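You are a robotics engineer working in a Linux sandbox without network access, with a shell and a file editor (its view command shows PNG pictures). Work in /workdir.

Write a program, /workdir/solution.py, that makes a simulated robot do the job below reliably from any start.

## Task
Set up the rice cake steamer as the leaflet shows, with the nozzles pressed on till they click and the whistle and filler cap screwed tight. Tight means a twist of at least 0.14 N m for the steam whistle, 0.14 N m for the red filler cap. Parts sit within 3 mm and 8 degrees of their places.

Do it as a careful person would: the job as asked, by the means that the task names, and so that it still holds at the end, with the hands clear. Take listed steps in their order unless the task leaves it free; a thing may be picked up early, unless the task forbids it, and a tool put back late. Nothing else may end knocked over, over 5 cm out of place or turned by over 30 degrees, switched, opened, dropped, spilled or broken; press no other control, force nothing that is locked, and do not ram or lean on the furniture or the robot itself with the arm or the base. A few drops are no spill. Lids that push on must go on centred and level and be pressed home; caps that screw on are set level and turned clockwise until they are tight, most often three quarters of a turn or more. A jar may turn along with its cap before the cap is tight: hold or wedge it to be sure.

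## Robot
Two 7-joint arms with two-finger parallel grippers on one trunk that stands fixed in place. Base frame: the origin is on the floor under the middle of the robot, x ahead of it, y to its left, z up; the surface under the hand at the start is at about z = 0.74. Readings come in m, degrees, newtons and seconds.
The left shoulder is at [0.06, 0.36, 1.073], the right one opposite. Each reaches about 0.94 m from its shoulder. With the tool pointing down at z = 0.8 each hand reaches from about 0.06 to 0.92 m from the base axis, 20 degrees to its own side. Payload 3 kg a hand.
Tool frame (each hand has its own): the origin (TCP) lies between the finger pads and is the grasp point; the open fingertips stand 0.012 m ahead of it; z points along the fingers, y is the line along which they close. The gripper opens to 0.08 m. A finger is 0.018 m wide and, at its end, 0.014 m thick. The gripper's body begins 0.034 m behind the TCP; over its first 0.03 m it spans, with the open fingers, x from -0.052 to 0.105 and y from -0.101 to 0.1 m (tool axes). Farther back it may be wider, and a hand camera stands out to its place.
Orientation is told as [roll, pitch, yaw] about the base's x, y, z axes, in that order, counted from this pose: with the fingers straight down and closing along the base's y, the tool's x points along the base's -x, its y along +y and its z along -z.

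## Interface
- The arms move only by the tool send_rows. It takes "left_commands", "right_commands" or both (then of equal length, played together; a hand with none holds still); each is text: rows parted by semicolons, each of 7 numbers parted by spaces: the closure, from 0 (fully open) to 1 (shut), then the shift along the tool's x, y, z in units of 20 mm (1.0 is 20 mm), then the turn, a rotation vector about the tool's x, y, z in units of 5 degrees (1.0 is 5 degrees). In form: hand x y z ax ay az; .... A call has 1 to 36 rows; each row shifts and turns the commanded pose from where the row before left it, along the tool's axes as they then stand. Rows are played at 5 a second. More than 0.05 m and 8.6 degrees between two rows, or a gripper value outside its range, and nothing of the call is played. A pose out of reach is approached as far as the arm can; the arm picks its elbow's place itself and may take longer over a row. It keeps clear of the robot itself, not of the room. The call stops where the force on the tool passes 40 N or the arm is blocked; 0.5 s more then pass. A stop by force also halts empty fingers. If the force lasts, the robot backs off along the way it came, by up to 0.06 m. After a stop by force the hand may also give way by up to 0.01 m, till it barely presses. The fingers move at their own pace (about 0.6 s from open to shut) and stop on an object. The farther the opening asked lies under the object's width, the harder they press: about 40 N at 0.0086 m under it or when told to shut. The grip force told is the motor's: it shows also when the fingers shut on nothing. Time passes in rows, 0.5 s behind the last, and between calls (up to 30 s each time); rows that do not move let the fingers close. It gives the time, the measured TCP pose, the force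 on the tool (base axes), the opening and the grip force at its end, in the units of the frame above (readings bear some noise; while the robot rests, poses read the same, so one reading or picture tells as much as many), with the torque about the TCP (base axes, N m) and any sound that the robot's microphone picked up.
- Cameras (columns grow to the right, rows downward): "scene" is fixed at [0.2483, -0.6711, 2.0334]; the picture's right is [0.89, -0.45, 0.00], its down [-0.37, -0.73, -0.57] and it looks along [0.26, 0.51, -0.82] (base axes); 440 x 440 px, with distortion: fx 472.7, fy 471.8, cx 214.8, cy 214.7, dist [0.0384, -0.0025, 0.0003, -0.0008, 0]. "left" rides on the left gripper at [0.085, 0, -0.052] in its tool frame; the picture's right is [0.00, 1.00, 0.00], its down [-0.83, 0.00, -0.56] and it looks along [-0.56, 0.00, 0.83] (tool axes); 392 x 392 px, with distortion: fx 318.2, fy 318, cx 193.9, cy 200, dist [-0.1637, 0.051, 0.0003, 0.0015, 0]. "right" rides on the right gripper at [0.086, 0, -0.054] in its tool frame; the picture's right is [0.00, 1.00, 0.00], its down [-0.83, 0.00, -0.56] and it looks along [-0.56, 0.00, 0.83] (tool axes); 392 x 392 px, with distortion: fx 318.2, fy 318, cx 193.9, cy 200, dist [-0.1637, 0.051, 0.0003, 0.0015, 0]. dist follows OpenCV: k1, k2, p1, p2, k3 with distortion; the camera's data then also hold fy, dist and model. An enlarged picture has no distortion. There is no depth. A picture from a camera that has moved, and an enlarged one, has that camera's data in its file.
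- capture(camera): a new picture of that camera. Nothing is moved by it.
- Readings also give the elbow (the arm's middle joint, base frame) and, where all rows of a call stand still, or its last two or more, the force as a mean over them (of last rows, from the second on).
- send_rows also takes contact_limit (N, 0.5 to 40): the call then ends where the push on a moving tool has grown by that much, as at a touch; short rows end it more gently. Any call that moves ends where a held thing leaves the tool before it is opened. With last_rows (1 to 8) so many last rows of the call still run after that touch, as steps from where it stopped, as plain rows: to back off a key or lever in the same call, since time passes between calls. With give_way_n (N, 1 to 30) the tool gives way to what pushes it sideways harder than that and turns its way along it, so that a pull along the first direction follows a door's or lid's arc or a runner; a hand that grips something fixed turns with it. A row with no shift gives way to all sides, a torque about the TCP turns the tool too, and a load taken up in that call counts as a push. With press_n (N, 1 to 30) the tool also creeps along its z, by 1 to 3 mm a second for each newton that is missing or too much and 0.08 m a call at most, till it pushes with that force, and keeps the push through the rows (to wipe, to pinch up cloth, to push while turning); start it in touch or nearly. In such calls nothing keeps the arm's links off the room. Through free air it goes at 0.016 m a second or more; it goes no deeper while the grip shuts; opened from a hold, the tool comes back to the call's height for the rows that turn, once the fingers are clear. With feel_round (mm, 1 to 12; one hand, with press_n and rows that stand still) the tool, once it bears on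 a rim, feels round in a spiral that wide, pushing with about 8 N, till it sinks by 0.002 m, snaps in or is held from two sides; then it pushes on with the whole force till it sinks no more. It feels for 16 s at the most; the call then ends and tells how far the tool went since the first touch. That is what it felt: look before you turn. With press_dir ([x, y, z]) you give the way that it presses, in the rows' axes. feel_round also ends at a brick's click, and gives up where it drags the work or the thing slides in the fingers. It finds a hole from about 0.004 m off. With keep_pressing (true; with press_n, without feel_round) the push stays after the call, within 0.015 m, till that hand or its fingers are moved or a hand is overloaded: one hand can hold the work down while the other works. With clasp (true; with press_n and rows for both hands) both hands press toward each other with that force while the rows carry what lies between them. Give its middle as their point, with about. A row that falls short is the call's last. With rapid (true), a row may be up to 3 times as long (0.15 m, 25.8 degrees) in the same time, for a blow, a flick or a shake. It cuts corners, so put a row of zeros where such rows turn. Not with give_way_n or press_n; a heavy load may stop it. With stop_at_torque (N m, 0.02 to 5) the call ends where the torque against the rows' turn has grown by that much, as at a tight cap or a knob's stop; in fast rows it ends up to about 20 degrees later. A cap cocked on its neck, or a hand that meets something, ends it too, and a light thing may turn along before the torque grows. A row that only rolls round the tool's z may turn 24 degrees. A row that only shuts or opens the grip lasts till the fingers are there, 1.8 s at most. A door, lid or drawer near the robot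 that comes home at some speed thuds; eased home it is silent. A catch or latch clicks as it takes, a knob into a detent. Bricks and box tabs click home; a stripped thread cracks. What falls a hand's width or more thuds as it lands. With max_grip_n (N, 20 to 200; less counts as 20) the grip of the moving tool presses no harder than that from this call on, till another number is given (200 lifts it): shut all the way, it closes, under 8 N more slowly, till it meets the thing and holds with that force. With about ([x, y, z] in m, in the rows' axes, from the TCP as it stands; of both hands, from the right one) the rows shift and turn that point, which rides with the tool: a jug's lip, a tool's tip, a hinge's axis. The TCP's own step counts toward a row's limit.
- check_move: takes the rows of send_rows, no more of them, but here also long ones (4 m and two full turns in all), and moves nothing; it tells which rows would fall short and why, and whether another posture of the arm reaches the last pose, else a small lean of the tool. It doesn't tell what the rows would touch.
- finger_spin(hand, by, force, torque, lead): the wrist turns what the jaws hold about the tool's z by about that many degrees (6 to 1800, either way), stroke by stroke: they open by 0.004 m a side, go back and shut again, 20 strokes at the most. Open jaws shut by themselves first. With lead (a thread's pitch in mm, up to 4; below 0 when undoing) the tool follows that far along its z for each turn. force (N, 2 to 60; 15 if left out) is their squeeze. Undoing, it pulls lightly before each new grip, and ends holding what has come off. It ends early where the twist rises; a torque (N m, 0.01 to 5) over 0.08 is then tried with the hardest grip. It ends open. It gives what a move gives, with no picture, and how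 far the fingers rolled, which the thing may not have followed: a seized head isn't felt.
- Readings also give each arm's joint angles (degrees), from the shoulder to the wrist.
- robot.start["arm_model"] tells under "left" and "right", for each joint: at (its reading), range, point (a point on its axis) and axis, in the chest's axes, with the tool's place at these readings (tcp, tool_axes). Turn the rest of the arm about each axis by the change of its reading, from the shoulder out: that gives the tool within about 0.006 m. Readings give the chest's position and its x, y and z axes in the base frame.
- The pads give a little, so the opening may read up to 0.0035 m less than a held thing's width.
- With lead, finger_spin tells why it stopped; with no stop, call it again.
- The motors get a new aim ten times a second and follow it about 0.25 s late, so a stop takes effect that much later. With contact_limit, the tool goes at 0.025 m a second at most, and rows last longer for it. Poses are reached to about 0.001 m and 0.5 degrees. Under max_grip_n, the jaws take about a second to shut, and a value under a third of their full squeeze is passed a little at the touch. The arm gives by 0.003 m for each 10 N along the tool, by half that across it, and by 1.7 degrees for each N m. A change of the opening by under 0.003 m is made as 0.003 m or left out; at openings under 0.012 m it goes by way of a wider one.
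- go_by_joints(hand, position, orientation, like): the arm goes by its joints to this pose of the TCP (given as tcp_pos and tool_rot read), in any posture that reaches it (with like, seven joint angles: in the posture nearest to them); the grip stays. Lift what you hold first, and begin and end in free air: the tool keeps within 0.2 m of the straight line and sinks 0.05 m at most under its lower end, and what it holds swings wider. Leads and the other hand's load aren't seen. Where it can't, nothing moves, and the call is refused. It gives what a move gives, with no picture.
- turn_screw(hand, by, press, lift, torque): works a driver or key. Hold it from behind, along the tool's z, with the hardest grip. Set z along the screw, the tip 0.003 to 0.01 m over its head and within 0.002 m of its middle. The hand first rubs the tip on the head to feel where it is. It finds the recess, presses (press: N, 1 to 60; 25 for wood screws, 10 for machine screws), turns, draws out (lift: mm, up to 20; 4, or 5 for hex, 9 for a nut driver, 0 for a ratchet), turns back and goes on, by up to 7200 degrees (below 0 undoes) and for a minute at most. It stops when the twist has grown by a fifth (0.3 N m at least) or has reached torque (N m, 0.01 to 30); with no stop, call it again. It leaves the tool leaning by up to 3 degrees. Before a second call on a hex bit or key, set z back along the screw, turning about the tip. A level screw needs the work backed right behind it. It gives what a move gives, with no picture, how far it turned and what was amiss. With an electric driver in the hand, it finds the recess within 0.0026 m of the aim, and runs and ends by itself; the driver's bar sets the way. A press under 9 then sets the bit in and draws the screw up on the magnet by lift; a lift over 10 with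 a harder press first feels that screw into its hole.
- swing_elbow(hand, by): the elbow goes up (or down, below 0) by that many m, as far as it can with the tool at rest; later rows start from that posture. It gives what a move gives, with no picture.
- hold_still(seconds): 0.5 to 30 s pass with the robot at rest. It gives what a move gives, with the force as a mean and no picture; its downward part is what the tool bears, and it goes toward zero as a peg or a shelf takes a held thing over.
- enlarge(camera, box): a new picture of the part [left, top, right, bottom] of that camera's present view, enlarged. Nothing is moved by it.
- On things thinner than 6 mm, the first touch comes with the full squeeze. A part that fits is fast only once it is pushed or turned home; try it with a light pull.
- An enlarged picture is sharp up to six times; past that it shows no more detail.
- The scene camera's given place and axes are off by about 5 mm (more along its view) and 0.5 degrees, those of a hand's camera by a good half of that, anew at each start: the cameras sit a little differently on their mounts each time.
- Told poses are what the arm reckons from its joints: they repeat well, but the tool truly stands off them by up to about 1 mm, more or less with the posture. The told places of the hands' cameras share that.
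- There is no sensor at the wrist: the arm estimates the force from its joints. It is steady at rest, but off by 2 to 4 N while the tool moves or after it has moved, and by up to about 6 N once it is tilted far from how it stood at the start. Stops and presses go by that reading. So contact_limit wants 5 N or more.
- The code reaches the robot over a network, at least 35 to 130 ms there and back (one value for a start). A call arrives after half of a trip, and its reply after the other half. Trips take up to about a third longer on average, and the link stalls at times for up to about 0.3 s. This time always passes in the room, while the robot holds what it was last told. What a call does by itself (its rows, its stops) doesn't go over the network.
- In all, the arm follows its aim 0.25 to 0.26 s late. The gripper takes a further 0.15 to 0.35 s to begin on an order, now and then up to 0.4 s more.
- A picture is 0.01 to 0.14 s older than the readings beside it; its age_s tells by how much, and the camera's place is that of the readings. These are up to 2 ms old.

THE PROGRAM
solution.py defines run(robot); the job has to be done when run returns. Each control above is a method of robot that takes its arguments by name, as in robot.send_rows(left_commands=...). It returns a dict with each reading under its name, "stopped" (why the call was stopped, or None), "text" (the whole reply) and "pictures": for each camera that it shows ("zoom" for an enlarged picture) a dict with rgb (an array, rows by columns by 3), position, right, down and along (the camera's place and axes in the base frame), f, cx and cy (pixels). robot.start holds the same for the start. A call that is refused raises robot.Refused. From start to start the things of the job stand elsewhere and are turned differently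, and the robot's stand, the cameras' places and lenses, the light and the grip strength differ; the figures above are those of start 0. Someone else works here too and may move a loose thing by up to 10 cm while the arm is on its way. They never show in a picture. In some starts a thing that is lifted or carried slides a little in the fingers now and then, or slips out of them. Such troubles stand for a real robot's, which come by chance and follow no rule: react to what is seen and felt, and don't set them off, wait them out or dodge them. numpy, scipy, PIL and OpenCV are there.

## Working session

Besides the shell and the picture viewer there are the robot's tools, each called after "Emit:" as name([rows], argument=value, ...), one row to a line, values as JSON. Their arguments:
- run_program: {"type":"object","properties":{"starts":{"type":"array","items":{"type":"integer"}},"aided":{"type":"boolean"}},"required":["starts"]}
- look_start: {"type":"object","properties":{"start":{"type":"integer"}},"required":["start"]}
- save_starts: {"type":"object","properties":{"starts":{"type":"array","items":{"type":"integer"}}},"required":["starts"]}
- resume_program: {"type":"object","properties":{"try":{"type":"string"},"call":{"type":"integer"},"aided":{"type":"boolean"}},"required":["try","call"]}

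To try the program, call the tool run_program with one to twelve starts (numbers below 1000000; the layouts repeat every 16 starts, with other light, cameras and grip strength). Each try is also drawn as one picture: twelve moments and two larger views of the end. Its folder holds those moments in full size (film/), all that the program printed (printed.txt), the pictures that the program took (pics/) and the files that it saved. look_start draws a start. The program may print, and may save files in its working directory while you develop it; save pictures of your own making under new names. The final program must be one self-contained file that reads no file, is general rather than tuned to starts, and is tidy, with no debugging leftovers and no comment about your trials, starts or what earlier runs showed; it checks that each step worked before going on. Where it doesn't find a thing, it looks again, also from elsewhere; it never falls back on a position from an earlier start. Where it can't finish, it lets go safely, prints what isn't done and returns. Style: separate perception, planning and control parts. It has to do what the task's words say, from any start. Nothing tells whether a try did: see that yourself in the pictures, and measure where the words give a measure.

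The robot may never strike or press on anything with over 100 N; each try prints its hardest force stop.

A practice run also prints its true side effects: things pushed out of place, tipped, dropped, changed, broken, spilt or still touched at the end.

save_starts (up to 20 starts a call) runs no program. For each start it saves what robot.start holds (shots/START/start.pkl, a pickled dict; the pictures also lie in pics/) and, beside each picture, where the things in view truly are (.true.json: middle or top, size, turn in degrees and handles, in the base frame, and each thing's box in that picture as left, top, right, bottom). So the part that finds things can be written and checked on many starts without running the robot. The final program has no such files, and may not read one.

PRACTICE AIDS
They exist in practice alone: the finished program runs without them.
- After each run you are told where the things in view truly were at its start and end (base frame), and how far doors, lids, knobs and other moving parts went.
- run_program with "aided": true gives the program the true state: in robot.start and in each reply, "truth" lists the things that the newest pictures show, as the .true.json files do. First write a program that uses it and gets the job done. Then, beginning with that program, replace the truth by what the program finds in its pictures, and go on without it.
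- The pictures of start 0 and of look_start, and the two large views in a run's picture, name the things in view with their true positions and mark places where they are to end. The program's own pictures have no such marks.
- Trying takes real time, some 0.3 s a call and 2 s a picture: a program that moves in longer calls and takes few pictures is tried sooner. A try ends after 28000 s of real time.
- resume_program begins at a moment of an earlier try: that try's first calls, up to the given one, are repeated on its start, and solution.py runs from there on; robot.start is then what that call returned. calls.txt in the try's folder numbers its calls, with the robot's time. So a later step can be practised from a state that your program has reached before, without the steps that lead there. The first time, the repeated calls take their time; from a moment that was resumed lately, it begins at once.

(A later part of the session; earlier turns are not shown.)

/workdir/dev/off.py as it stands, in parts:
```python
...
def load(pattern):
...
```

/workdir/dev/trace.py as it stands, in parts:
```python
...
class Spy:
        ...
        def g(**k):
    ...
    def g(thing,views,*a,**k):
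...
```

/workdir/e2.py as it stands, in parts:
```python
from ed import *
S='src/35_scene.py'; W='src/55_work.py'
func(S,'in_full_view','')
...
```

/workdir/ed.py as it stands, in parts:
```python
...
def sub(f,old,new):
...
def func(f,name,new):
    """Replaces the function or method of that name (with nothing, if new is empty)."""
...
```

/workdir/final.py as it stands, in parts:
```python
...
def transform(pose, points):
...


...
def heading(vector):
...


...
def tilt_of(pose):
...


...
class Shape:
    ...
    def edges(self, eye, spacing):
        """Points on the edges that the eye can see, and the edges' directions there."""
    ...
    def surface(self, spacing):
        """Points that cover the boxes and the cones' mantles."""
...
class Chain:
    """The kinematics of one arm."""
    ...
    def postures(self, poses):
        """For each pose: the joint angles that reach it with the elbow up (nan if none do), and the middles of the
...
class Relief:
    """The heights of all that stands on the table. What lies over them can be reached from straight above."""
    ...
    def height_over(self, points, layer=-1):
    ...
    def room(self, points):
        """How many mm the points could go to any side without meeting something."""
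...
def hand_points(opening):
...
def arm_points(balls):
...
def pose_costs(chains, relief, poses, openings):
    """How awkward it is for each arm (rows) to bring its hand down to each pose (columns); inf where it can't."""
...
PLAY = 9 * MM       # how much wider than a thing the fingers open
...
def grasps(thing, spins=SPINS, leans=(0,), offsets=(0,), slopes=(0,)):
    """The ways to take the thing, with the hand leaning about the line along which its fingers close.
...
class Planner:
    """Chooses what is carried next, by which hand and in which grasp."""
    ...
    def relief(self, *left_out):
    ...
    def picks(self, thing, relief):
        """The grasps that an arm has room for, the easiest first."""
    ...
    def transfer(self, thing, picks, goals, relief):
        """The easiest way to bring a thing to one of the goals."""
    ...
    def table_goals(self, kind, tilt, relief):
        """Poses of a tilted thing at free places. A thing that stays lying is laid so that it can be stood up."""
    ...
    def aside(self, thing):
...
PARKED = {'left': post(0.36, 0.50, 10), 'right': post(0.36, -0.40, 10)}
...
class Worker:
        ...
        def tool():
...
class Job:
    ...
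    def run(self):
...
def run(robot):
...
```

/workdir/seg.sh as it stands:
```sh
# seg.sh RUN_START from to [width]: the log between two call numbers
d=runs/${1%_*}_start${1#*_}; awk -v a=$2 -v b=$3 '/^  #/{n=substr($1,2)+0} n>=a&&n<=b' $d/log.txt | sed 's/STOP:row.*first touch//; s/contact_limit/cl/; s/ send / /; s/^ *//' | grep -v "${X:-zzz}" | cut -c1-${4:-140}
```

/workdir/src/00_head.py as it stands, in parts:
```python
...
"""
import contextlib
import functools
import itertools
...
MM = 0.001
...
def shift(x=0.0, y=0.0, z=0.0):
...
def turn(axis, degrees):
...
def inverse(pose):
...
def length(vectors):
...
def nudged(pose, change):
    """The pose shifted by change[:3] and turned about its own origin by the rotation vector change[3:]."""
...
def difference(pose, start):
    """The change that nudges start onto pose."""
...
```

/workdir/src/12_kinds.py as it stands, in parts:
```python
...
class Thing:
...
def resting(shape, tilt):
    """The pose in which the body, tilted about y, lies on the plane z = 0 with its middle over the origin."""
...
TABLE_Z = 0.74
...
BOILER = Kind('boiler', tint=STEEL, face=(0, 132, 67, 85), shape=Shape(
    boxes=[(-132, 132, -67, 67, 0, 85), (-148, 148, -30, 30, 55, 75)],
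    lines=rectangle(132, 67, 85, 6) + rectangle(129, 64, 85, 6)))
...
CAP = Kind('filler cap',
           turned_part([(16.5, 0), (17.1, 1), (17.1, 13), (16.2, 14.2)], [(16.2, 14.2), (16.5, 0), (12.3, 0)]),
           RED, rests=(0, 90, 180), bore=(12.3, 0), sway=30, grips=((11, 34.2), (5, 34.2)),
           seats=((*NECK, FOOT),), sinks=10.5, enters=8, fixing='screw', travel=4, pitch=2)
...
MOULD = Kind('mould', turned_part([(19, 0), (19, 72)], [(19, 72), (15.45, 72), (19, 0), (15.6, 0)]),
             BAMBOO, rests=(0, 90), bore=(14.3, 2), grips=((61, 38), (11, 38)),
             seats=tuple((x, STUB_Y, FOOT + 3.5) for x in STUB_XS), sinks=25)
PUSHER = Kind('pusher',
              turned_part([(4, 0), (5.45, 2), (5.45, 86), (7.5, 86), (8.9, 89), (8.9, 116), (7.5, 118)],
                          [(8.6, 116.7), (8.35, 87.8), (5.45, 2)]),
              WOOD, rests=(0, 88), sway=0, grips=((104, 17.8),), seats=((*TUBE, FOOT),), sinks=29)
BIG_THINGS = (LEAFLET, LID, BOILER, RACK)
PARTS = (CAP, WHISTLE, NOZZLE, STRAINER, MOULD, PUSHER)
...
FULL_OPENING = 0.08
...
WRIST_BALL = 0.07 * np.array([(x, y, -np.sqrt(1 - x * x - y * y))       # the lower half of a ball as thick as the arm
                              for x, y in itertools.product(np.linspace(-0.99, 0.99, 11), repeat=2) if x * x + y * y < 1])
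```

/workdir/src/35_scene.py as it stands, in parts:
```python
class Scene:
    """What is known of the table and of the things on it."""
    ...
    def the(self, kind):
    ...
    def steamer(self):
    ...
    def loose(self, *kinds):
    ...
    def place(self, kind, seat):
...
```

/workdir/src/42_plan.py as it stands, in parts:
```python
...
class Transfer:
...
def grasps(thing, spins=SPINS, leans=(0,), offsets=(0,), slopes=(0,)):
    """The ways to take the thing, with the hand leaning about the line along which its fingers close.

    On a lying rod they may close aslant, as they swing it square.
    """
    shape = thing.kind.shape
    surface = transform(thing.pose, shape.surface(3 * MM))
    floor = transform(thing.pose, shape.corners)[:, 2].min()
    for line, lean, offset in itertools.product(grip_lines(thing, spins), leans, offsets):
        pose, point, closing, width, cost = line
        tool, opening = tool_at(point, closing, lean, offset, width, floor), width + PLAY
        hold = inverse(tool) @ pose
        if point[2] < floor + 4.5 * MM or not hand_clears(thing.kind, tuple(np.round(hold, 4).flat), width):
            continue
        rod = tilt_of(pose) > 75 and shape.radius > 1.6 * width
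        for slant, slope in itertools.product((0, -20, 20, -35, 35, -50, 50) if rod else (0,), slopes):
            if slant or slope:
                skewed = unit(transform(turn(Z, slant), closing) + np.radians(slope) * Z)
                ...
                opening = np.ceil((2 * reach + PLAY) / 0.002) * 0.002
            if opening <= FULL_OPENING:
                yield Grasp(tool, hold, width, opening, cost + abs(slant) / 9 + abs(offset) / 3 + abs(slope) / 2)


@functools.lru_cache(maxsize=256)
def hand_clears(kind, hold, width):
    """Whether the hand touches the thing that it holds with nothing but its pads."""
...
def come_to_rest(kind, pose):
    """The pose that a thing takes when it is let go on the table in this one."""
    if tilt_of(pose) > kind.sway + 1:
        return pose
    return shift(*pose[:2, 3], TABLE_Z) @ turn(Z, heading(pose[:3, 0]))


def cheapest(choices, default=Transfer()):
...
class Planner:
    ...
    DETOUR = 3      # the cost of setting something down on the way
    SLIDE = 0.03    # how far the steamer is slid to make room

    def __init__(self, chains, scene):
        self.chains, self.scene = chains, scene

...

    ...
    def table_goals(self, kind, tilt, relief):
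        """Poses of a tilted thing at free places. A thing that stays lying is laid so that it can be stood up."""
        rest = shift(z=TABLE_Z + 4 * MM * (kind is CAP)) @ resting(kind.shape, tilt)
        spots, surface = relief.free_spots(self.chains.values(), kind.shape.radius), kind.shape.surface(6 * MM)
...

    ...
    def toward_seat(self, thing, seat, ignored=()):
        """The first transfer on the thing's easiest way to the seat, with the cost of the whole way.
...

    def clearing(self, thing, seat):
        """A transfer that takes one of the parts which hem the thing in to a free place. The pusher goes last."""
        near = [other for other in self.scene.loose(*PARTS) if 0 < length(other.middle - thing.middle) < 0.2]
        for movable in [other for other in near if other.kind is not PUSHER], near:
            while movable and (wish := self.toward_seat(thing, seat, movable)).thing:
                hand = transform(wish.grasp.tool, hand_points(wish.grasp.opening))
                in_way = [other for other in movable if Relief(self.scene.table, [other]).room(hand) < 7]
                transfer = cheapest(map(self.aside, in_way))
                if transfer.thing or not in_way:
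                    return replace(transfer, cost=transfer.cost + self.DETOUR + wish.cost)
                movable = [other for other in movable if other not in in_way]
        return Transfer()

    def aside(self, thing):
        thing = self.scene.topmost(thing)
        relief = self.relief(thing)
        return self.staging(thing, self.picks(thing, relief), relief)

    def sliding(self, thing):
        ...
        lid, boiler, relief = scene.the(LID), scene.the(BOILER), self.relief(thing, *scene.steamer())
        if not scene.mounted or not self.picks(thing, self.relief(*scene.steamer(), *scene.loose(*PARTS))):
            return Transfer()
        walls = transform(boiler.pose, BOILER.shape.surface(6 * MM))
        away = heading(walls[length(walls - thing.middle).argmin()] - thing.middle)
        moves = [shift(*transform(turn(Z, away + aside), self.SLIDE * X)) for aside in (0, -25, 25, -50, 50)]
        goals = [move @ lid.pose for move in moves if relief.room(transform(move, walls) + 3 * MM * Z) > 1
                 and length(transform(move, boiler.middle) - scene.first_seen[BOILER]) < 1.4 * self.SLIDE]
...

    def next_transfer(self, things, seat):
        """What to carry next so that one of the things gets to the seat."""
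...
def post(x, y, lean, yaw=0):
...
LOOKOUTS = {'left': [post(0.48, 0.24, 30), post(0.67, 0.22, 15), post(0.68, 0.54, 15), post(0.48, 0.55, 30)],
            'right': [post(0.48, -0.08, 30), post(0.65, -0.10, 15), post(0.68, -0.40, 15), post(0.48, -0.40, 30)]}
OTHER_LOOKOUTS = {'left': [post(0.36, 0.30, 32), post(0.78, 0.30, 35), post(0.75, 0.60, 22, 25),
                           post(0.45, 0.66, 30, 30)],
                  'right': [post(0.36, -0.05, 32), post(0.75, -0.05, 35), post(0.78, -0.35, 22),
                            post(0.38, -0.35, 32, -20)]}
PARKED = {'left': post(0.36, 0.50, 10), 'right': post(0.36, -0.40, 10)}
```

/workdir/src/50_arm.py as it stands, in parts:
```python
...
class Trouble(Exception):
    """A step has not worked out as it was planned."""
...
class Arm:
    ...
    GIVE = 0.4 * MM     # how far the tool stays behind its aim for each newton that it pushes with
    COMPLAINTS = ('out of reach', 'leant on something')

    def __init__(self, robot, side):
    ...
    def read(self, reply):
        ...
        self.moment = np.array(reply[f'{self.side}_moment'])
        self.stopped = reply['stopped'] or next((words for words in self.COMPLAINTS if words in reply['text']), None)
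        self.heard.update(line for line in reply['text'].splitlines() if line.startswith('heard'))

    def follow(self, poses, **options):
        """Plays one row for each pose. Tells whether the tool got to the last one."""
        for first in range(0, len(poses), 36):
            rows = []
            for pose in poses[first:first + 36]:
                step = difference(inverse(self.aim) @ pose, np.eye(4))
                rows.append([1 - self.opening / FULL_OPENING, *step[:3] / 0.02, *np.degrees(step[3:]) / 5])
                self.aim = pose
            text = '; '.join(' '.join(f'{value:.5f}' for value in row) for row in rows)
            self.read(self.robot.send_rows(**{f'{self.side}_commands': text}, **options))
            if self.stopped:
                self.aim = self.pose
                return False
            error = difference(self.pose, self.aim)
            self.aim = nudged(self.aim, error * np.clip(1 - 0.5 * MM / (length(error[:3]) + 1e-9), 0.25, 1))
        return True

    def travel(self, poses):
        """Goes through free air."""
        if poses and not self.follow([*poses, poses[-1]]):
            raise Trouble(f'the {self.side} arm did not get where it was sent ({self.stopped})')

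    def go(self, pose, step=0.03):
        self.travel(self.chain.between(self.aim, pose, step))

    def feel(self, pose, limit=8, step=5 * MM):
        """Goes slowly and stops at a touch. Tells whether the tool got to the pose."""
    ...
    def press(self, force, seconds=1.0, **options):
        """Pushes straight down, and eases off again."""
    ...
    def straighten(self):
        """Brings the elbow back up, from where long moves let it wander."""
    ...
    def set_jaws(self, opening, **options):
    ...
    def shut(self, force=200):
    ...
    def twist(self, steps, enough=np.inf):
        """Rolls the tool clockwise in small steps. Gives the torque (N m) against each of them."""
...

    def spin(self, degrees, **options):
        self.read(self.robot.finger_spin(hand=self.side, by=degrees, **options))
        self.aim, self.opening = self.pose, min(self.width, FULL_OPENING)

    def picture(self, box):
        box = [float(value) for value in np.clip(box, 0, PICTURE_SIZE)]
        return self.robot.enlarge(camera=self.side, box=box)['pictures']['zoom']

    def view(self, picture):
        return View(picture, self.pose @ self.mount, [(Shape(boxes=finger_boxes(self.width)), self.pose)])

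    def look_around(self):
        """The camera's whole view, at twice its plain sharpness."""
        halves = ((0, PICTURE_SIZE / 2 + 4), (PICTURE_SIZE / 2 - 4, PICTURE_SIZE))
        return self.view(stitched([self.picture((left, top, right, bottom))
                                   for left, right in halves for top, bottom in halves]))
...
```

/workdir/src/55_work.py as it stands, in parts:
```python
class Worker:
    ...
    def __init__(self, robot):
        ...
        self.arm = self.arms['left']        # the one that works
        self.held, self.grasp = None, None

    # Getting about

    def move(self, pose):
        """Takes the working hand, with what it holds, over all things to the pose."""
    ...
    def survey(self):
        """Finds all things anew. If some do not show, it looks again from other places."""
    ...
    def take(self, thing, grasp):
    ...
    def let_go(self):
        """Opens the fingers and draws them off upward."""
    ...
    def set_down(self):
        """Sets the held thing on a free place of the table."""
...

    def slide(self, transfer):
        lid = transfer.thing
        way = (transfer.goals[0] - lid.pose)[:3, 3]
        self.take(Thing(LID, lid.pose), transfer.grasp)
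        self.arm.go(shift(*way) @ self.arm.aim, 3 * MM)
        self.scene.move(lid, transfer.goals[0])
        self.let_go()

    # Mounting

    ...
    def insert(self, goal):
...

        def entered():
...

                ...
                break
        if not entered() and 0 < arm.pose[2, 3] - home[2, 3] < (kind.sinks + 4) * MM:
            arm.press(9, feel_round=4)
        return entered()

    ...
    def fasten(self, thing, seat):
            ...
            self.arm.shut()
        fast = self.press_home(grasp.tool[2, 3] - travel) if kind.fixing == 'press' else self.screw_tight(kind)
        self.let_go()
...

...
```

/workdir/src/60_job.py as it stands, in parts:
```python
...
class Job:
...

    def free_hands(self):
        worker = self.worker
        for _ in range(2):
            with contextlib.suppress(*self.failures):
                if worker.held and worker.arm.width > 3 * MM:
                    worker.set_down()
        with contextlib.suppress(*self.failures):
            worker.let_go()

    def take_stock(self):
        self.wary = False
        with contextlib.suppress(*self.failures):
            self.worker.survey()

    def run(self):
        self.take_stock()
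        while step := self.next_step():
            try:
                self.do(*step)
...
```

```bash
cd /workdir && grep -hE 'TWIST|fing . ' runs/017_start{33,38,39,44,46}/log.txt | sed 's/.*lead=\([0-9.]*\).* w[0-9./]* /SPIN \1 /; s/the twist at the wrist rose to the torque asked for//; s/TWIST//; s/0\././g; s/  */ /g' | paste - - - | cut -c1-200; grep -n "def tint_map\|def is_seated" src/*.py
```

```text
SPIN 2 STOP: fingers rolled: 682.0 strokes: 6	 [-.13 -.13 -.13] mean -.13	 [.23 .22 .12 .05] mean .16
SPIN 1.2 fingers rolled: 98.0 strokes: 6	 [-.15 -.05 -.06] mean -.09	 [-.09 -.09 . .01 -.17 -.2 -.29 -.38 -.28 -.29 -.27 -.28] mean -.30
SPIN 1.2 STOP: fingers rolled: 344.0 strokes: 5	 [-.05 -.11 -.19] mean -.12	 [-.08 .03 .09 .04 .12 -.03 . -.15 .06 .04 -.01 .04] mean -.00
SPIN 1.2 STOP: fingers rolled: 13.0 strokes: 2	 [-.16 -.18 -.3 ] mean -.21	 [.14 .13 .07 .16] mean .12
SPIN 2 STOP: fingers rolled: 71.0 strokes: 6	 [.12 .05 .08] mean .08	 [.28 .25 .24 .27 .34 .38 .31 .4 .29 .27 .31 .36] mean .33
SPIN 1.2 fingers rolled: 100.0 strokes: 7	 [.02 .07 .03] mean .04	 [.09 .08 .06 .04 .12 .13 .11 .21 .18 .23 .19 .19] mean .20
SPIN 1.2 STOP: fingers rolled: 204.0 strokes: 5	 [.05 .06 .07] mean .06	 [.24 .26 .31 .39 .38 .33] mean .33
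SPIN 2 STOP: fingers rolled: 711.0 strokes: 6	 [.28 .23 .13] mean .21	 [.35 .31 .37 .34 .34 .53 .29 .41 .33 .41 .27 .34] mean .35
SPIN 2 STOP: fingers rolled: 2.0 strokes: 2	 [.46 .26 .15] mean .29	 [.42 .31 .47 .43 .32 .34 .33 .26 .38 .63 .39 .57] mean .45
SPIN 2 STOP: fingers rolled: 2.0 strokes: 2	 [.12 .3 .29] mean .24	 [.23 .41 .4 .46 .67 .47 .45 .53] mean .52
SPIN 1.2 fingers rolled: 99.0 strokes: 7	 [.09 .36 .09] mean .18	 [.16 .19 .16 .08 .21 .26 .29 .31 .38 .17 .12 .12] mean .22
SPIN 1.2 STOP: fingers rolled: 164.0 strokes: 4	 [.31 . .07] mean .13	 [.51 .34 .49 .61] mean .49
SPIN 2 STOP: fingers rolled: 692.0 strokes: 6	 [-.11 -.07 -.08] mean -.09	 [.25 .15 .19 .09 .21 .22 .28] mean .20
SPIN 1.2 fingers rolled: 107.0 strokes: 7	 [-.05 -.08 -.11] mean -.08	 [-.12 -.05 -.08 -.03 .08 .14 .13 .1 .24 .07 .13 .16] mean .14
SPIN 1.2 fingers rolled: 96.0 strokes: 6	 [-.08 -.1 -.04] mean -.07	 [-.12 -.01 .01 .02 -.1 -.06 -.08 -.2 . .03 -.05 -.04] mean -.05
SPIN 1.2 STOP: fingers rolled: 128.0 strokes: 4	 [-.09 -.03 -.09] mean -.07	 [.19 .05 .13 .22 .22 .14 .13 .25 .3 .28] mean .22
src/25_locate.py:40:def is_seated(thing, view, others):
src/30_find.py:27:def tint_map(tint, views, table, others, height, cell):
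```

```bash
cd /workdir && cat > e1.py <<'E'
from ed import *
A='src/50_arm.py'
sub(A,"""    COMPLAINTS = ('out of reach', 'leant on something')
""","")
sub(A,"""        self.stopped = reply['stopped'] or next((words for words in self.COMPLAINTS if words in reply['text']), None)
        self.heard.update(line for line in reply['text'].splitlines() if line.startswith('heard'))
""","""        self.roll = reply[f'{self.side}_joint angles'][6]
        self.stopped, self.text = reply['stopped'], reply['text']
        self.heard.update(line for line in self.text.splitlines() if line.startswith('heard'))
        if self.stopped:
            self.aim = self.pose
""")
func(A,'follow','''
    def follow(self, poses, **options):
        """Plays one row for each pose. Tells whether they all ran without a stop."""
        for first in range(0, len(poses), 36):
            rows = []
            for pose in poses[first:first + 36]:
                step = difference(inverse(self.aim) @ pose, np.eye(4))
                rows.append([1 - self.opening / FULL_OPENING, *step[:3] / 0.02, *np.degrees(step[3:]) / 5])
                self.aim = pose
            text = '; '.join(' '.join(f'{value:.5f}' for value in row) for row in rows)
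            self.read(self.robot.send_rows(**{f'{self.side}_commands': text}, **options))
            if self.stopped or 'leant on something' in self.text:
                return False
            if 'out of reach' not in self.text:
                error = difference(self.pose, self.aim)
                self.aim = nudged(self.aim, error * np.clip(1 - 0.5 * MM / (length(error[:3]) + 1e-9), 0.25, 1))
        return True
''')
func(A,'travel','''
    def travel(self, poses):
        """Goes through free air."""
        if poses and not self.follow([*poses, poses[-1]]):
            raise Trouble(f'the {self.side} arm did not get through ({self.stopped or "it touched something"})')
        if not np.allclose(difference(self.pose, self.aim), 0, atol=[8 * MM] * 3 + [0.08] * 3):
            raise Trouble(f'the {self.side} arm does not reach where it was sent')
''')
func(A,'spin','''
    def spin(self, degrees, **options):
        """Turns what is between the fingers, stroke by stroke, and leaves the wrist with room to roll either way.

        Gives how far the fingers rolled, and whether the twist stopped them.
        """
        reply = self.robot.finger_spin(hand=self.side, by=degrees, **options)
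        self.read(reply)
        self.aim = self.pose
        self.set_jaws(self.width + PLAY * (reply[f'{self.side}_gripper_force'] > 2))
        off_middle = self.roll - (self.chain.low[6] + self.chain.high[6]) / 2
        back = self.chain.sense * (off_middle - np.clip(off_middle, -90, 90))
        self.travel([self.aim @ turn(Z, angle) for angle in np.linspace(0, back, 2 + int(abs(back) / 8))])
        return reply['fingers rolled'], 'twist' in (reply['stopped'] or '')
''')
W='src/55_work.py'
sub(W,"""        self.held, self.grasp = None, None

""","""        self.held, self.grasp = None, None
        self.turned = collections.Counter()     # how far each part on a thread has been screwed down

""")
sub('src/00_head.py',"import contextlib\n","import collections\nimport contextlib\n")
func(W,'screw_tight','''
    def screw_tight(self, thing):
        """Runs the part between the open fingers down its thread. Tells whether it then bears the twist asked.

        A part that jams before half of its way is cocked, and is backed off again.
        """
        arm, kind, start = self.arm, thing.kind, self.arm.aim
        for _ in range(6):
            rolled, stiff = arm.spin(1440, force=15, torque=0.2, lead=kind.pitch)
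            self.turned[thing] += rolled
            cocked = stiff and self.turned[thing] < 180 * kind.travel / kind.pitch
            if cocked:
                arm.spin(-self.turned.pop(thing) - 120, force=40, lead=-kind.pitch)
            arm.feel(shift(*start[:3, 3] - arm.aim[:3, 3] - 3 * MM * Z * (not cocked)) @ arm.aim)
            if stiff and not cocked and self.twist_borne(kind) > self.TIGHT:
                return True
        return False

    def twist_borne(self, kind):
        """The torque (N m) that the part bears, in a grip that slips before it could strip the thread."""
        arm = self.arm
        idle = np.mean(arm.twist(4))
        arm.shut(0.85 / (kind.grips[0][1] * MM))
        torque = np.mean(arm.twist(12, enough=idle + 0.28)[-5:]) - idle
        arm.set_jaws(arm.width + PLAY + MM)
        return torque
''')
sub(W,"else self.screw_tight(kind)","else self.screw_tight(thing)")
func(W,'slide','''
    def slide(self, transfer):
        """Slides the steamer over the table by the lid's knob."""
        lid, way = transfer.thing, shift(*(transfer.goals[0] - transfer.thing.pose)[:3, 3])
        self.take(lid, transfer.grasp)
        self.arm.go(way @ self.arm.aim, 3 * MM)
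        self.scene.move(lid, way @ lid.pose)
        self.let_go()
''')
sub(W,"""        if not entered() and 0 < arm.pose[2, 3] - home[2, 3] < (kind.sinks + 4) * MM:
            arm.press(9, feel_round=4)
""","""        for options in {}, {'feel_round': 4}:
            if not entered() and 0 < arm.pose[2, 3] - home[2, 3] < (kind.sinks + 4) * MM:
                arm.press(9, 3, **options)
""")
J='src/60_job.py'
func(J,'free_hands','''
    def free_hands(self):
        worker = self.worker
        for _ in range(2):
            with contextlib.suppress(*self.failures):
                if worker.held and worker.arm.width > 3 * MM:
                    worker.set_down()
        try:
            worker.let_go()
        except self.failures:
            worker.arm.straighten()
''')
func(J,'take_stock','''
    def take_stock(self):
        self.wary = False
        for _ in range(3):
            try:
                return self.worker.survey()
            except self.failures:
                self.free_hands()
''')
E
python3 e1.py; grep -n "fingers rolled" -r runs/00*/printed.txt runs/01*/printed.txt | head -3 | cut -c1-300; bash seg.sh 017_46 150 200 150 | head -24; python3 sm.py 017_46:6,7 raw s=600
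```

```text
#151 t182 r n5 [649.8 -100.2 1169.9] [0.1, 15.2, -0.1] F [0.4, -0.2, 0.6] w80.1/0 
#156 t184 r n8 [680.4 -400.2 1170.2] [0.2, 15.2, -0.1] F [0.9, -0.2, -0.4] w80.1/0 
#161 t186 r n6 [479.8 -399.9 1169.9] [0.1, 29.8, 0.0] F [0.7, 0.4, -0.1] w80.1/0 
#166 t188 r n4 [360.0 -399.7 1169.2] [0.1, 10.0, 0.0] F [-0.7, -0.2, 1.0] w80.1/0 
#167 t189 go_b r n1 [359.9 -399.9 1169.9] [0.1, 10.1, 0.0] F [1.4, 0.9, 0.3] w80.1/0  from [-15 -40   6 139   2  90 -10] to [ -6 -40   0 139  -1  91  
locate lid [21, 22, 23, 24, 25, 26, 27, 28] s0.67 n1461 [0.5 -0.5 2.4](-0.1 0.3 0.1)
SURVEY 21 28 missing [] changed []
#168 t198 l n17 [593.7 115.8 1086.7] [-0.2, 20.2, -99.7] F [-0.6, -0.2, 2.1] w79.8/0 
#169 t200 go_b l n1 [593.7 115.4 1087.0] [-0.2, 20.1, -99.6] F [-1.9, 1.3, 0.9] w79.8/0  from [  7  11  25 102 -24  77 -59] to [ 34  10  -4 102 -18  7
locate lid [29] s0.86 n465 [-0.4 -0.4 0.1](-0.1 0.2 0.0)
seated review False filler cap [30] s0.26 n120 [3.7 -3.7 0.3](-0.2 -0.3 0.0)
seated review False whistle [31] s0.02 n192 [1.3 0.9 -0.1](-0.1 0.2 -0.0)
seated review False nozzle [32] s0.04 n322 [1.4 -2.5 0.0](0.1 0.1 0.0)
seated review False nozzle [33] s0.04 n314 [0.2 0.7 -0.0](-0.0 0.0 0.0)
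seated review False nozzle [34] s0.04 n318 [0.3 -2.6 -0.1](0.1 -0.0 -0.0)
seated review False nozzle [35] s0.05 n325 [-0.3 0.1 -0.0](-0.0 -0.1 0.0)
seated review False pusher [36] s0.15 n123 [1.2 3.3 -0.3](-0.8 0.0 0.0)
#181 t206 l n17 [360.0 499.2 1170.6] [0.1, 9.9, 0.0] F [-0.3, 1.4, 1.3] w79.8/0 
#182 t207 go_b l n1 [360.5 499.3 1170.9] [0.0, 9.8, -0.1] F [0.9, -1.2, 1.9] w79.8/0  from [  4 -38 -20 135 -14  91  -9] to [-22 -35   0 136  -3  88 -
STATE 182 filler cap 0 cpu 73 real 297
#183 t228 r n13 [810.9 -390.5 963.9] [0.0, 0.0, -60.9] F [0.2, -1.0, 0.6] w80.1/0 
#184 t229 go_b r n1 [811.1 -390.8 964.2] [0.1, -0.1, -60.9] F [1.0, -0.7, -0.4] w80.1/0  from [-4 43  2 69 -2 66 59] to [-2 43  0 69  0 66 58] [810.9 
#189 t252 r n14 [929.6 -296.8 922.2] [9.0, -29.7, 2.9] F [0.4, 0.2, -1.1] w80.1/0 
#190 t253 go_b r n1 [929.7 -296.7 922.6] [9.1, -29.7, 2.8] F [0.9, -0.8, -0.5] w80.1/0  from [-6 61 16 57 -5 33 -3] to [ 0 60  6 57  7 33 -9] [930.1 -
```

View /workdir/tmp/a.png

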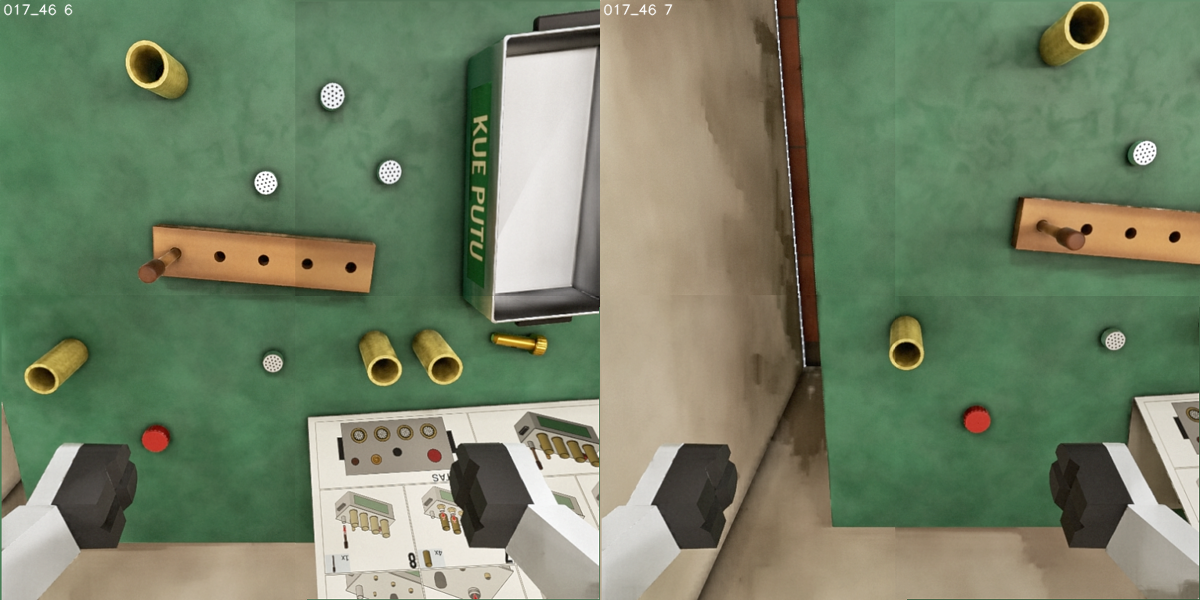

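```bash
cd /workdir && cat tplan.py both.sh; ls runs/017_start46/v/state* | tr '\n' ' ' | sed 's,runs/017_start46/v/state_,,g; s/.pkl//g'; grep -E "PLAN|TROUBLE" runs/017_start46/log.txt | head -12 | cut -c1-120
```

```text
from t13 import *
def reach_ok(chain,poses):
    a=chain.postures(np.array(poses))[0]; bad=~((a>chain.low+2)&(a<chain.high-2)).all(1); return '' if not bad.any() else ' UNREACH%d/%d'%(bad.sum(),len(bad))
def dry(name,chains,sc):
    pl=Planner(chains,sc); t0=time.process_time(); out=[]; at=dict(PARKED); fail=0
    for k in (LID,*PARTS):
        for seat in k.seats:
            for n in range(6):
                p=pl.next_transfer(sc.loose(k),seat)
                if not p.thing: out.append(k.name[:4]+' NONE'); t=sc.loose(k)[0]; fail+=1; break
                p.mounts=p.ending=='mount'
                if p.ending=='slide': out.append('SLIDE'); sc.move(p.thing,p.goals[0]); continue
                t=p.thing; g=p.goals[0]; h=p.grasp.side; r=pl.relief(t); hp=hand_points(p.grasp.opening); end=shift(z=.045)@g@inverse(p.grasp.hold)
                u=reach_ok(chains[h],route(chains[h],r,at[h],shift(z=.16)@p.grasp.tool,hp))+reach_ok(chains[h],route(chains[h],r,shift(z=.03)@p.grasp.tool,end,np.vstack([hp,transform(p.grasp.hold,t.kind.shape.surface(.006))])))
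                at=dict(PARKED); at[h]=end
                if not p.mounts or p.grasp.cost>6 or u: out.append('%s%s %s l%.0f/%.0f rm%d %.1f/%.1f%s'%(t.kind.name[:4],'' if p.mounts else '>t%.0f'%tilt_of(g),h[0],180-tilt_of(p.grasp.tool),180-tilt_of(end),r.room(transform(p.grasp.tool,hp)),p.grasp.cost,p.cost,u))
                t.pose=g if p.mounts or tilt_of(g)>t.kind.sway+1 or t.kind is LID else shift(*g[:2,3],.74)
                if p.mounts: break
            else: out.append('LOOP'); fail+=1
            if k is not LID or not p.thing: t.pose=sc.place(k,seat)
            sc.mounted[k,seat]=t
    print(name,'%.0fs'%(time.process_time()-t0),' | '.join(out),flush=True); return fail
def scatter(chains,sc,seed):
    rng=np.random.default_rng(seed); parts=[t for t in sc.loose(*PARTS) if t.kind is not PUSHER]; put=[t for t in sc.things if t not in parts]
    for t in parts:
        while True:
            x,y=rng.uniform(.38,.92),rng.uniform(.1,.72) if t.kind is NOZZLE else rng.uniform(-.42,.2)
            if min(length(np.array([x,y])-c.shoulder[:2]) for c in chains.values())>.86: continue
            t.pose=shift(x,y,.74)@turn(Z,rng.uniform(0,360))@resting(t.kind.shape,96.5 if t.kind is WHISTLE else 0); P=transform(t.pose,t.kind.shape.corners); P=np.vstack([np.c_[P[:,:2],np.full(len(P),z)] for z in(.743,.75,.8)])
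            if all(o.kind.shape.distance(transform(inverse(o.pose),P)).min()>(.003 if o.kind is RACK else .02) for o in put): break
        put.append(t)
if __name__=='__main__':
    import os
    for s in map(int,sys.argv[1:]):
        chains,sc=scene_of(s); seed=int(os.environ.get('SEED',0))
        if seed: scatter(chains,sc,seed*100+s)
        dry(s,chains,sc)
export OMP_NUM_THREADS=1 OPENBLAS_NUM_THREADS=1
python3 $1 16 17 18 19 20 21 22 23 > tmp/o1 2>&1 &
python3 $1 24 25 26 27 28 29 30 31 > tmp/o2 2>&1; wait; cat tmp/o1 tmp/o2
0 1032 106 119 182 203 266 279 342 355 418 436 499 500 54 563 679 707 733 759 785 810 835 862 887 914 939 966 991 PLAN lid [766.0 427.4 761.6] t1 mount left lean0 op32 c1.6/3.1
PLAN lid [600.8 155.4 836.7] t0 slide left lean0 op32 c1.5/3.0
TROUBLE do the lid is not where it was
PLAN filler cap [935.1 -294.8 747.1] t0 mount right lean31 op48 c10.7/15.4
TROUBLE do the fingers did not shut on the filler cap as they should
PLAN lid [600.3 155.4 836.7] t0 slide left lean0 op32 c1.5/3.0
TROUBLE do the lid is not where it was
PLAN lid [600.4 155.0 836.7] t0 slide left lean0 op32 c1.5/3.0
TROUBLE do the lid is not where it was
PLAN lid [600.4 155.1 836.7] t0 slide left lean0 op32 c1.5/3.0
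TROUBLE do no hand can get at the filler cap
TROUBLE do no hand can get at the filler cap
```

```bash
cd /workdir && cat >> dev/off.py <<'E'
def load_state(run,call):
    d='/workdir/runs/%s_start%s/v/'%tuple(run.split('_')); st=pickle.load(open(d+f'state_{call}.pkl','rb')); start=pickle.load(open(d+'start.pkl','rb'))
    KK={k.name:k for k in (*BIG_THINGS,*PARTS)}; s=Scene(); s.table=st['table']; s.things=[Thing(KK[n],p) for n,p in st['things']]
    s.mounted={(KK[n],KK[n].seats[j]):s.things[i] for n,j,i,f in st['mounted']}; s.fast={s.things[i] for n,j,i,f in st['mounted'] if f}; s.first_seen={KK[n]:v for n,v in st['first'].items()}
    return Planner({h:Chain(start,h) for h in PARKED},s),s
E
cat > t23.py <<'E'
from sf import *
pl,s=load_state('017_46',106); cap=s.the(CAP); r=pl.relief(cap); bare=pl.relief(*s.loose(*PARTS)); ch=pl.chains['right']
print(cap.middle,ch.shoulder,[t.middle for t in s.loose(MOULD)])
for lean in (-46,-38,-32,-26,-20,20,26,32,38,46,54):
    G=[g for g in grasps(cap,np.arange(0,360,7.5),(lean,)) if g.cost==0]
    if not G: print(lean,'none'); continue
    A=ch.postures(np.array([g.tool for g in G]))[0]
    print(lean,' '.join('%.0f:e%.0f/s%.0f/r%d,%d'%(heading(g.tool[:3,2]),a[3],min((a-ch.low).min(),(ch.high-a).min()),r.room(transform(g.tool,hand_points(g.opening))),bare.room(transform(g.tool,hand_points(g.opening)))) for g,a in list(zip(G,A))[::2] if np.isfinite(a).all()))
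E
python3 t23.py
```

```text
[ 0.937 -0.294  0.747] [ 0.06  -0.36   1.073] [array([ 0.496, -0.234,  0.776]), array([ 0.811, -0.39 ,  0.776]), array([ 0.799, -0.005,  0.776]), array([0.797, 0.063, 0.776])]
-46 -0:e48/s16/r0,0 15:e48/s15/r0,0 30:e44/s13/r0,0 -30:e36/s10/r0,0 -15:e46/s14/r0,0
-38 -0:e44/s16/r0,0 15:e43/s16/r0,0 30:e35/s12/r0,0 -15:e40/s14/r0,0
-32 -0:e33/s12/r12,12 15:e30/s10/r12,12
-26 
-20 
20 
26 
32 -0:e33/s12/r12,12 15:e30/s10/r12,12
38 -15:e40/s14/r12,12 -0:e44/s16/r12,12 15:e43/s8/r12,12 30:e35/s-16/r12,12
46 -30:e36/s10/r12,12 -15:e46/s14/r4,12 -0:e48/s16/r12,12 15:e48/s4/r12,12 30:e44/s-26/r12,12
54 -30:e41/s9/r0,0 -15:e48/s9/r0,0 -0:e46/s12/r0,0 15:e47/s-0/r0,0 30:e47/s-36/r0,0 45:e27/s-53/r0,0
```

```bash
cd /workdir && cat > t23.py <<'E'
from sf import *
pl,s=load_state('017_46',106); cap=s.the(CAP); r=pl.relief(cap); ch=pl.chains['right']
G=[g for g in grasps(cap,np.arange(0,360,7.5),(38,)) if g.cost==0]
A,B=ch.postures(np.array([g.tool for g in G]))
for g,a,b in zip(G,A,B):
    if np.isfinite(a).all(): print(a.round(),r.room(arm_points(b)),'low',[round(r.height_over(x+WRIST_BALL).min()*1e3) for x in b], b[0])
print(s.table.min(0),s.table.max(0))
print([(g.side,round(g.cost,1),round(180-tilt_of(g.tool))) for g in pl.picks(cap,r)][:10])
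E
python3 t23.py
```

```text
[  12.   88.  -17.   33.  -11.   29. -133.] 0 low [12, -68, -17, -64, 9, -32, 122, 34, 92] [ 0.749 -0.285  0.884]
[  11.   85.  -15.   40.   -8.   22. -144.] 0 low [5, -68, -18, -60, 26, -25, 127, 46, 89] [ 0.744 -0.295  0.877]
[   9.   83.  -10.   43.   -5.   18. -157.] 0 low [58, -65, -10, -55, 24, -18, 139, 55, 86] [ 0.741 -0.302  0.871]
[   6.   83.   -4.   44.   -2.   15. -172.] 0 low [54, -58, -13, -47, 44, -9, 139, 66, 84] [ 0.739 -0.307  0.867]
[   3.   83.    3.   44.    1.   15. -186.] 0 low [54, -46, -11, -35, 106, -5, 139, 86, 49] [ 0.739 -0.31   0.867]
[   0.   83.    9.   43.    4.   17. -201.] 0 low [60, -18, 22, -22, 108, 8, 139, 99, 34] [ 0.741 -0.314  0.87 ]
[  -2.   85.   14.   40.    8.   21. -214.] 0 low [54, -1, 88, -7, 110, 17, 140, 123, 28] [ 0.745 -0.32   0.876]
[  -3.   87.   17.   35.   10.   27. -225.] 12 low [33, 105, 92, 5, 111, 24, 136, 134, 25] [ 0.751 -0.329  0.883]
[ 0.258 -0.501] [1.129 0.796]
[]
```

```bash
cd /workdir && cat > e1.py <<'E'
from ed import *
P='src/42_plan.py'
sub(P,"""            if opening <= FULL_OPENING:
""","""            if opening <= FULL_OPENING and pads_cover(transform(inverse(tool), surface), width):
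""")
sub(P,'''@functools.lru_cache(maxsize=256)
def hand_clears''','''def pads_cover(points, width):
    """Whether a thing with these points (in the tool's frame) has its full width well inside the pads' edges."""
    inside = points[(np.abs(points[:, 0]) < 7 * MM) & (np.abs(points[:, 2] - 2.5 * MM) < 5.7 * MM), 1]
    return len(inside) > 0 and np.ptp(inside) > 0.9 * width


@functools.lru_cache(maxsize=256)
def hand_clears''')
func(P,'clearing','''
    def clearing(self, thing, seat):
        """A transfer that takes one of the parts which hem the thing in to a free place. The pusher goes last."""
        near = [other for other in self.scene.loose(*PARTS) if 0 < length(other.middle - thing.middle) < 0.5]
        for movable in [other for other in near if other.kind is not PUSHER], near:
            while movable and (wish := self.toward_seat(thing, seat, movable)).thing:
                limb = self.limb_points(wish.grasp)
                in_way = [other for other in movable if Relief(self.scene.table, [other]).room(limb) < 7]
                transfer = cheapest(map(self.aside, in_way))
                if transfer.thing or not in_way:
                    return replace(transfer, cost=transfer.cost + self.DETOUR + wish.cost)
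                movable = [other for other in movable if other not in in_way]
        return Transfer()

    def limb_points(self, grasp):
        balls = self.chains[grasp.side].postures(grasp.tool[None])[1][0]
        return np.vstack([transform(grasp.tool, hand_points(grasp.opening)), arm_points(balls)])
''')
sub(P,"""        if not scene.mounted or not self.picks(thing, self.relief(*scene.steamer(), *scene.loose(*PARTS))):
            return Transfer()
        walls = transform(boiler.pose, BOILER.shape.surface(6 * MM))
""","""        walls = transform(boiler.pose, BOILER.shape.surface(6 * MM))
        if not scene.mounted or length(walls - thing.middle).min() > 0.1:
            return Transfer()
""")
E
python3 e1.py; cat > t23.py <<'E'
from sf import *
import tplan
for c in 106,355:
    pl,s=load_state('017_46',c)
    for i in range(4):
        t0=time.process_time(); p=pl.next_transfer(s.loose(CAP),CAP.seats[0])
        if not p.thing: print('none'); break
        print(p.thing.kind.name,p.thing.middle,p.ending,p.grasp.side,round(180-tilt_of(p.grasp.tool)),round(p.grasp.cost,1),round(p.cost,1),p.goals[0][:3,3],round(tilt_of(p.goals[0])),'%.0fs'%(time.process_time()-t0))
        if p.ending=='mount': break
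        p.thing.pose=come_to_rest(p.thing.kind,p.goals[0])
for h in PARKED:
    for L in LOOKOUTS,OTHER_LOOKOUTS: print(h,pose_costs([pl.chains[h]],pl.relief(),L[h],.08))
E
python3 t23.py
```

```text
none
none
left [[3.862 2.83  2.97  3.845]]
left [[4.196   inf   inf 3.877]]
right [[3.868 2.934 2.815 3.874]]
right [[4.066   inf   inf 4.182]]
```

```bash
cd /workdir && cat > t23.py <<'E'
from sf import *
pl,s=load_state('017_46',106); cap=s.the(CAP); r=pl.relief(*s.loose(*PARTS)); ch=pl.chains['right']
for lean in (-35,-32,32,35,38,42,46,50):
    G=[g for g in grasps(cap,np.arange(0,360,7.5),(lean,)) if g.cost==0]
    if not G: print(lean,'none'); continue
    A,B=ch.postures(np.array([g.tool for g in G]))
    print(lean,' '.join('%.0f:e%.0f/s%.0f/r%d/h%d'%(heading(g.tool[:3,2]),a[3],min((a-ch.low).min(),(ch.high-a).min()),r.room(transform(g.tool,hand_points(g.opening))),1e3*r.height_over(arm_points(b),0).min()) for g,a,b in list(zip(G,A,B)) if np.isfinite(a).all()))
print([(g.side,round(g.cost,1),round(180-tilt_of(g.tool))) for g in pl.picks(cap,r)][:10])
w=pl.toward_seat(cap,CAP.seats[0],[t for t in s.loose(*PARTS) if t is not cap]); print(w.cost,w.ending)
if w.thing:
    limb=pl.limb_points(w.grasp); iw=[o for o in s.loose(*PARTS) if o is not cap and Relief(s.table,[o]).room(limb)<7]; print([(o.kind.name,o.middle,pl.aside(o).cost) for o in iw])
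    p=s.the(PUSHER); rr=pl.relief(p); print([(g.side,round(g.cost,1),round(180-tilt_of(g.tool))) for g in pl.picks(p,rr)][-10:],[len(pl.table_goals(PUSHER,t,rr)) for t in (88,-88)])
E
python3 t23.py
```

```text
-35 -0:e40/s15/r0/h49 7:e40/s15/r0/h61 15:e39/s14/r0/h69 22:e35/s13/r0/h74 -15:e34/s12/r0/h33 -8:e39/s14/r0/h36
-32 -0:e33/s12/r12/h61 7:e34/s12/r12/h70 15:e30/s10/r12/h78 -8:e28/s9/r12/h55
32 -8:e28/s9/r12/h55 -0:e33/s12/r12/h61 7:e34/s12/r12/h70 15:e30/s10/r12/h78
35 -15:e34/s12/r12/h33 -8:e39/s14/r12/h36 -0:e40/s15/r12/h49 7:e40/s15/r12/h61 15:e39/s10/r12/h69 22:e35/s-2/r12/h74
38 -23:e33/s11/r12/h21 -15:e40/s14/r12/h21 -8:e43/s16/r12/h24 -0:e44/s16/r12/h32 7:e44/s16/r12/h45 15:e43/s8/r12/h60 22:e40/s-5/r12/h65 30:e35/s-16/r12/h72
42 -23:e40/s13/r12/h3 -15:e44/s15/r12/h1 -8:e46/s16/r12/h4 -0:e47/s16/r12/h16 7:e47/s16/r12/h30 15:e46/s6/r12/h47 22:e44/s-9/r12/h54 30:e41/s-21/r12/h63 37:e30/s-30/r12/h71
46 -30:e36/s10/r12/h-6 -23:e43/s13/r12/h-11 -15:e46/s14/r12/h-14 -8:e48/s15/r12/h-12 -0:e48/s16/r12/h-3 7:e48/s16/r12/h17 15:e48/s4/r12/h34 22:e47/s-12/r12/h43 30:e44/s-26/r12/h55 37:e37/s-36/r12/h64
50 -30:e39/s10/r12/h-17 -23:e45/s11/r12/h-24 -15:e48/s12/r12/h-31 -8:e48/s13/r12/h-29 -0:e48/s14/r12/h-19 7:e48/s14/r12/h0 15:e48/s2/r12/h20 22:e48/s-16/r12/h32 30:e46/s-31/r12/h46 37:e41/s-42/r12/h58
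[('right', np.float64(5.6), 35), ('right', np.float64(5.6), 35), ('right', np.float64(5.7), 38), ('right', np.float64(5.8), 35), ('right', np.float64(5.9), 40), ('right', np.float64(5.9), 40), ('right', np.float64(5.9), 40), ('right', np.float64(5.9), 38), ('right', np.float64(6.0), 40), ('right', np.float64(6.3), 45)]
10.748880180173302 mount
[('pusher', array([ 0.677, -0.239,  0.803]), inf)]
[('right', np.float64(6.3), 54), ('right', np.float64(6.3), 46), ('right', np.float64(6.3), 46), ('left', np.float64(6.3), 54), ('left', np.float64(6.4), 54), ('right', np.float64(6.4), 46), ('left', np.float64(6.4), 54), ('left', np.float64(6.5), 54), ('left', np.float64(6.6), 54), ('left', np.float64(7.1), 54)] [16, 16]
```

```bash
cd /workdir && cat > e1.py <<'E'
from ed import *
P='src/42_plan.py'
sub(P,"rest = shift(z=TABLE_Z + 4 * MM * (kind is CAP)) @ resting(kind.shape, tilt)","rest = shift(z=TABLE_Z + self.DROP * (kind is CAP or abs(tilt) > kind.sway)) @ resting(kind.shape, tilt)")
sub(P,"""    SLIDE = 0.03    # how far the steamer is slid to make room
""","""    SLIDE = 0.03    # how far the steamer is slid to make room
    DROP = 6 * MM   # how far over the table a low thing may be let go, if the fingertips touch first
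""")
sub(P,"""    if tilt_of(pose) > kind.sway + 1:
        return pose
""","""    if tilt_of(pose) > kind.sway + 1:
        return shift(z=TABLE_Z - transform(pose, kind.shape.corners)[:, 2].min()) @ pose
""")
sub(P,"""OTHER_LOOKOUTS = {'left': [post(0.36, 0.30, 32), post(0.78, 0.30, 35), post(0.75, 0.60, 22, 25),
                           post(0.45, 0.66, 30, 30)],
                  'right': [post(0.36, -0.05, 32), post(0.75, -0.05, 35), post(0.78, -0.35, 22),
                            post(0.38, -0.35, 32, -20)]}""","""OTHER_LOOKOUTS = {
    'left': [post(0.36, 0.30, 32), post(0.76, 0.34, 0), post(0.72, 0.62, 0, 25), post(0.45, 0.66, 30, 30)],
    'right': [post(0.36, -0.05, 32), post(0.66, 0.02, 0), post(0.76, -0.28, 0), post(0.38, -0.35, 32, -20)]}""")
E
python3 e1.py; cat > t23.py <<'E'
from sf import *
for c in 106,355:
    pl,s=load_state('017_46',c)
    for i in range(4):
        t0=time.process_time(); p=pl.next_transfer(s.loose(CAP),CAP.seats[0])
        if not p.thing: print('none',s.the(CAP).middle); break
        print(p.thing.kind.name,p.thing.middle,p.ending,p.grasp.side,round(180-tilt_of(p.grasp.tool)),round(p.grasp.cost,1),round(p.cost,1),p.goals[0][:3,3],round(tilt_of(p.goals[0])),'%.0fs'%(time.process_time()-t0))
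        if p.ending=='mount': break
        p.thing.pose=come_to_rest(p.thing.kind,p.goals[0])
for h in PARKED:
    for L in LOOKOUTS,OTHER_LOOKOUTS: print(h,pose_costs([pl.chains[h]],pl.relief(),L[h],.08))
E
python3 t23.py; bash both.sh tplan.py
```

```text
pusher [ 0.677 -0.239  0.803] set down right 38 4.6 25.9 [ 0.361 -0.181  0.752] 88 23s
filler cap [ 0.937 -0.294  0.747] mount right 35 5.6 10.7 [0.694 0.131 0.828] 0 6s
pusher [ 0.677 -0.239  0.803] set down right 38 4.6 28.4 [ 0.361 -0.181  0.752] 88 23s
filler cap [ 0.946 -0.284  0.747] mount right 40 7.5 13.2 [0.693 0.131 0.828] 0 6s
left [[3.862 2.83  2.97  3.845]]
left [[4.196 1.654 1.74  3.877]]
right [[3.868 2.934 2.815 3.874]]
right [[4.066 1.751 1.691 4.182]]
16 18s 
17 44s whis>t10 r l16/70 rm7 7.4/22.5 | stra>t0 r l0/0 rm12 1.6/9.0 | stra>t0 r l20/20 rm12 4.2/13.2
18 30s stra l l25/25 rm4 6.9/10.4
19 20s whis l l30/66 rm12 10.9/17.8
20 20s 
21 35s whis>t96 l l20/20 rm7 8.4/28.4 | whis r l54/42 rm12 6.6/11.8
22 15s 
23 47s moul>t0 r l0/0 rm12 1.7/19.3 | whis r l40/56 rm12 7.0/13.2 | stra r l5/5 rm2 8.3/10.1
24 31s whis r l40/56 rm7 13.8/20.0
25 19s whis>t96 r l0/0 rm12 3.8/21.3
26 30s moul>t0 r l0/0 rm12 1.6/30.3 | whis>t96 r l25/25 rm12 4.4/25.0
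27 30s stra>t0 r l0/0 rm12 1.6/3.2 | whis>t96 l l0/0 rm12 5.6/23.6 | whis l l54/42 rm12 6.1/11.0
28 67s moul>t0 r l0/0 rm12 1.6/20.6 | stra>t0 r l31/30 rm2 15.1/36.6 | fill r l31/30 rm12 9.8/14.4 | whis>t96 r l0/0 rm7 9.2/27.6 | moul>t0 r l0/0 rm12 1.5/24.3 | stra r l50/40 rm2 13.3/18.4
29 29s 
30 51s push>t88 r l38/50 rm12 4.6/25.9 | SLIDE | whis>t96 l l8/8 rm7 7.0/25.2
31 29s moul>t0 r l0/0 rm12 1.7/15.5 | whis>t96 r l15/15 rm7 7.4/26.5 | whis l l54/42 rm12 6.0/11.0
```

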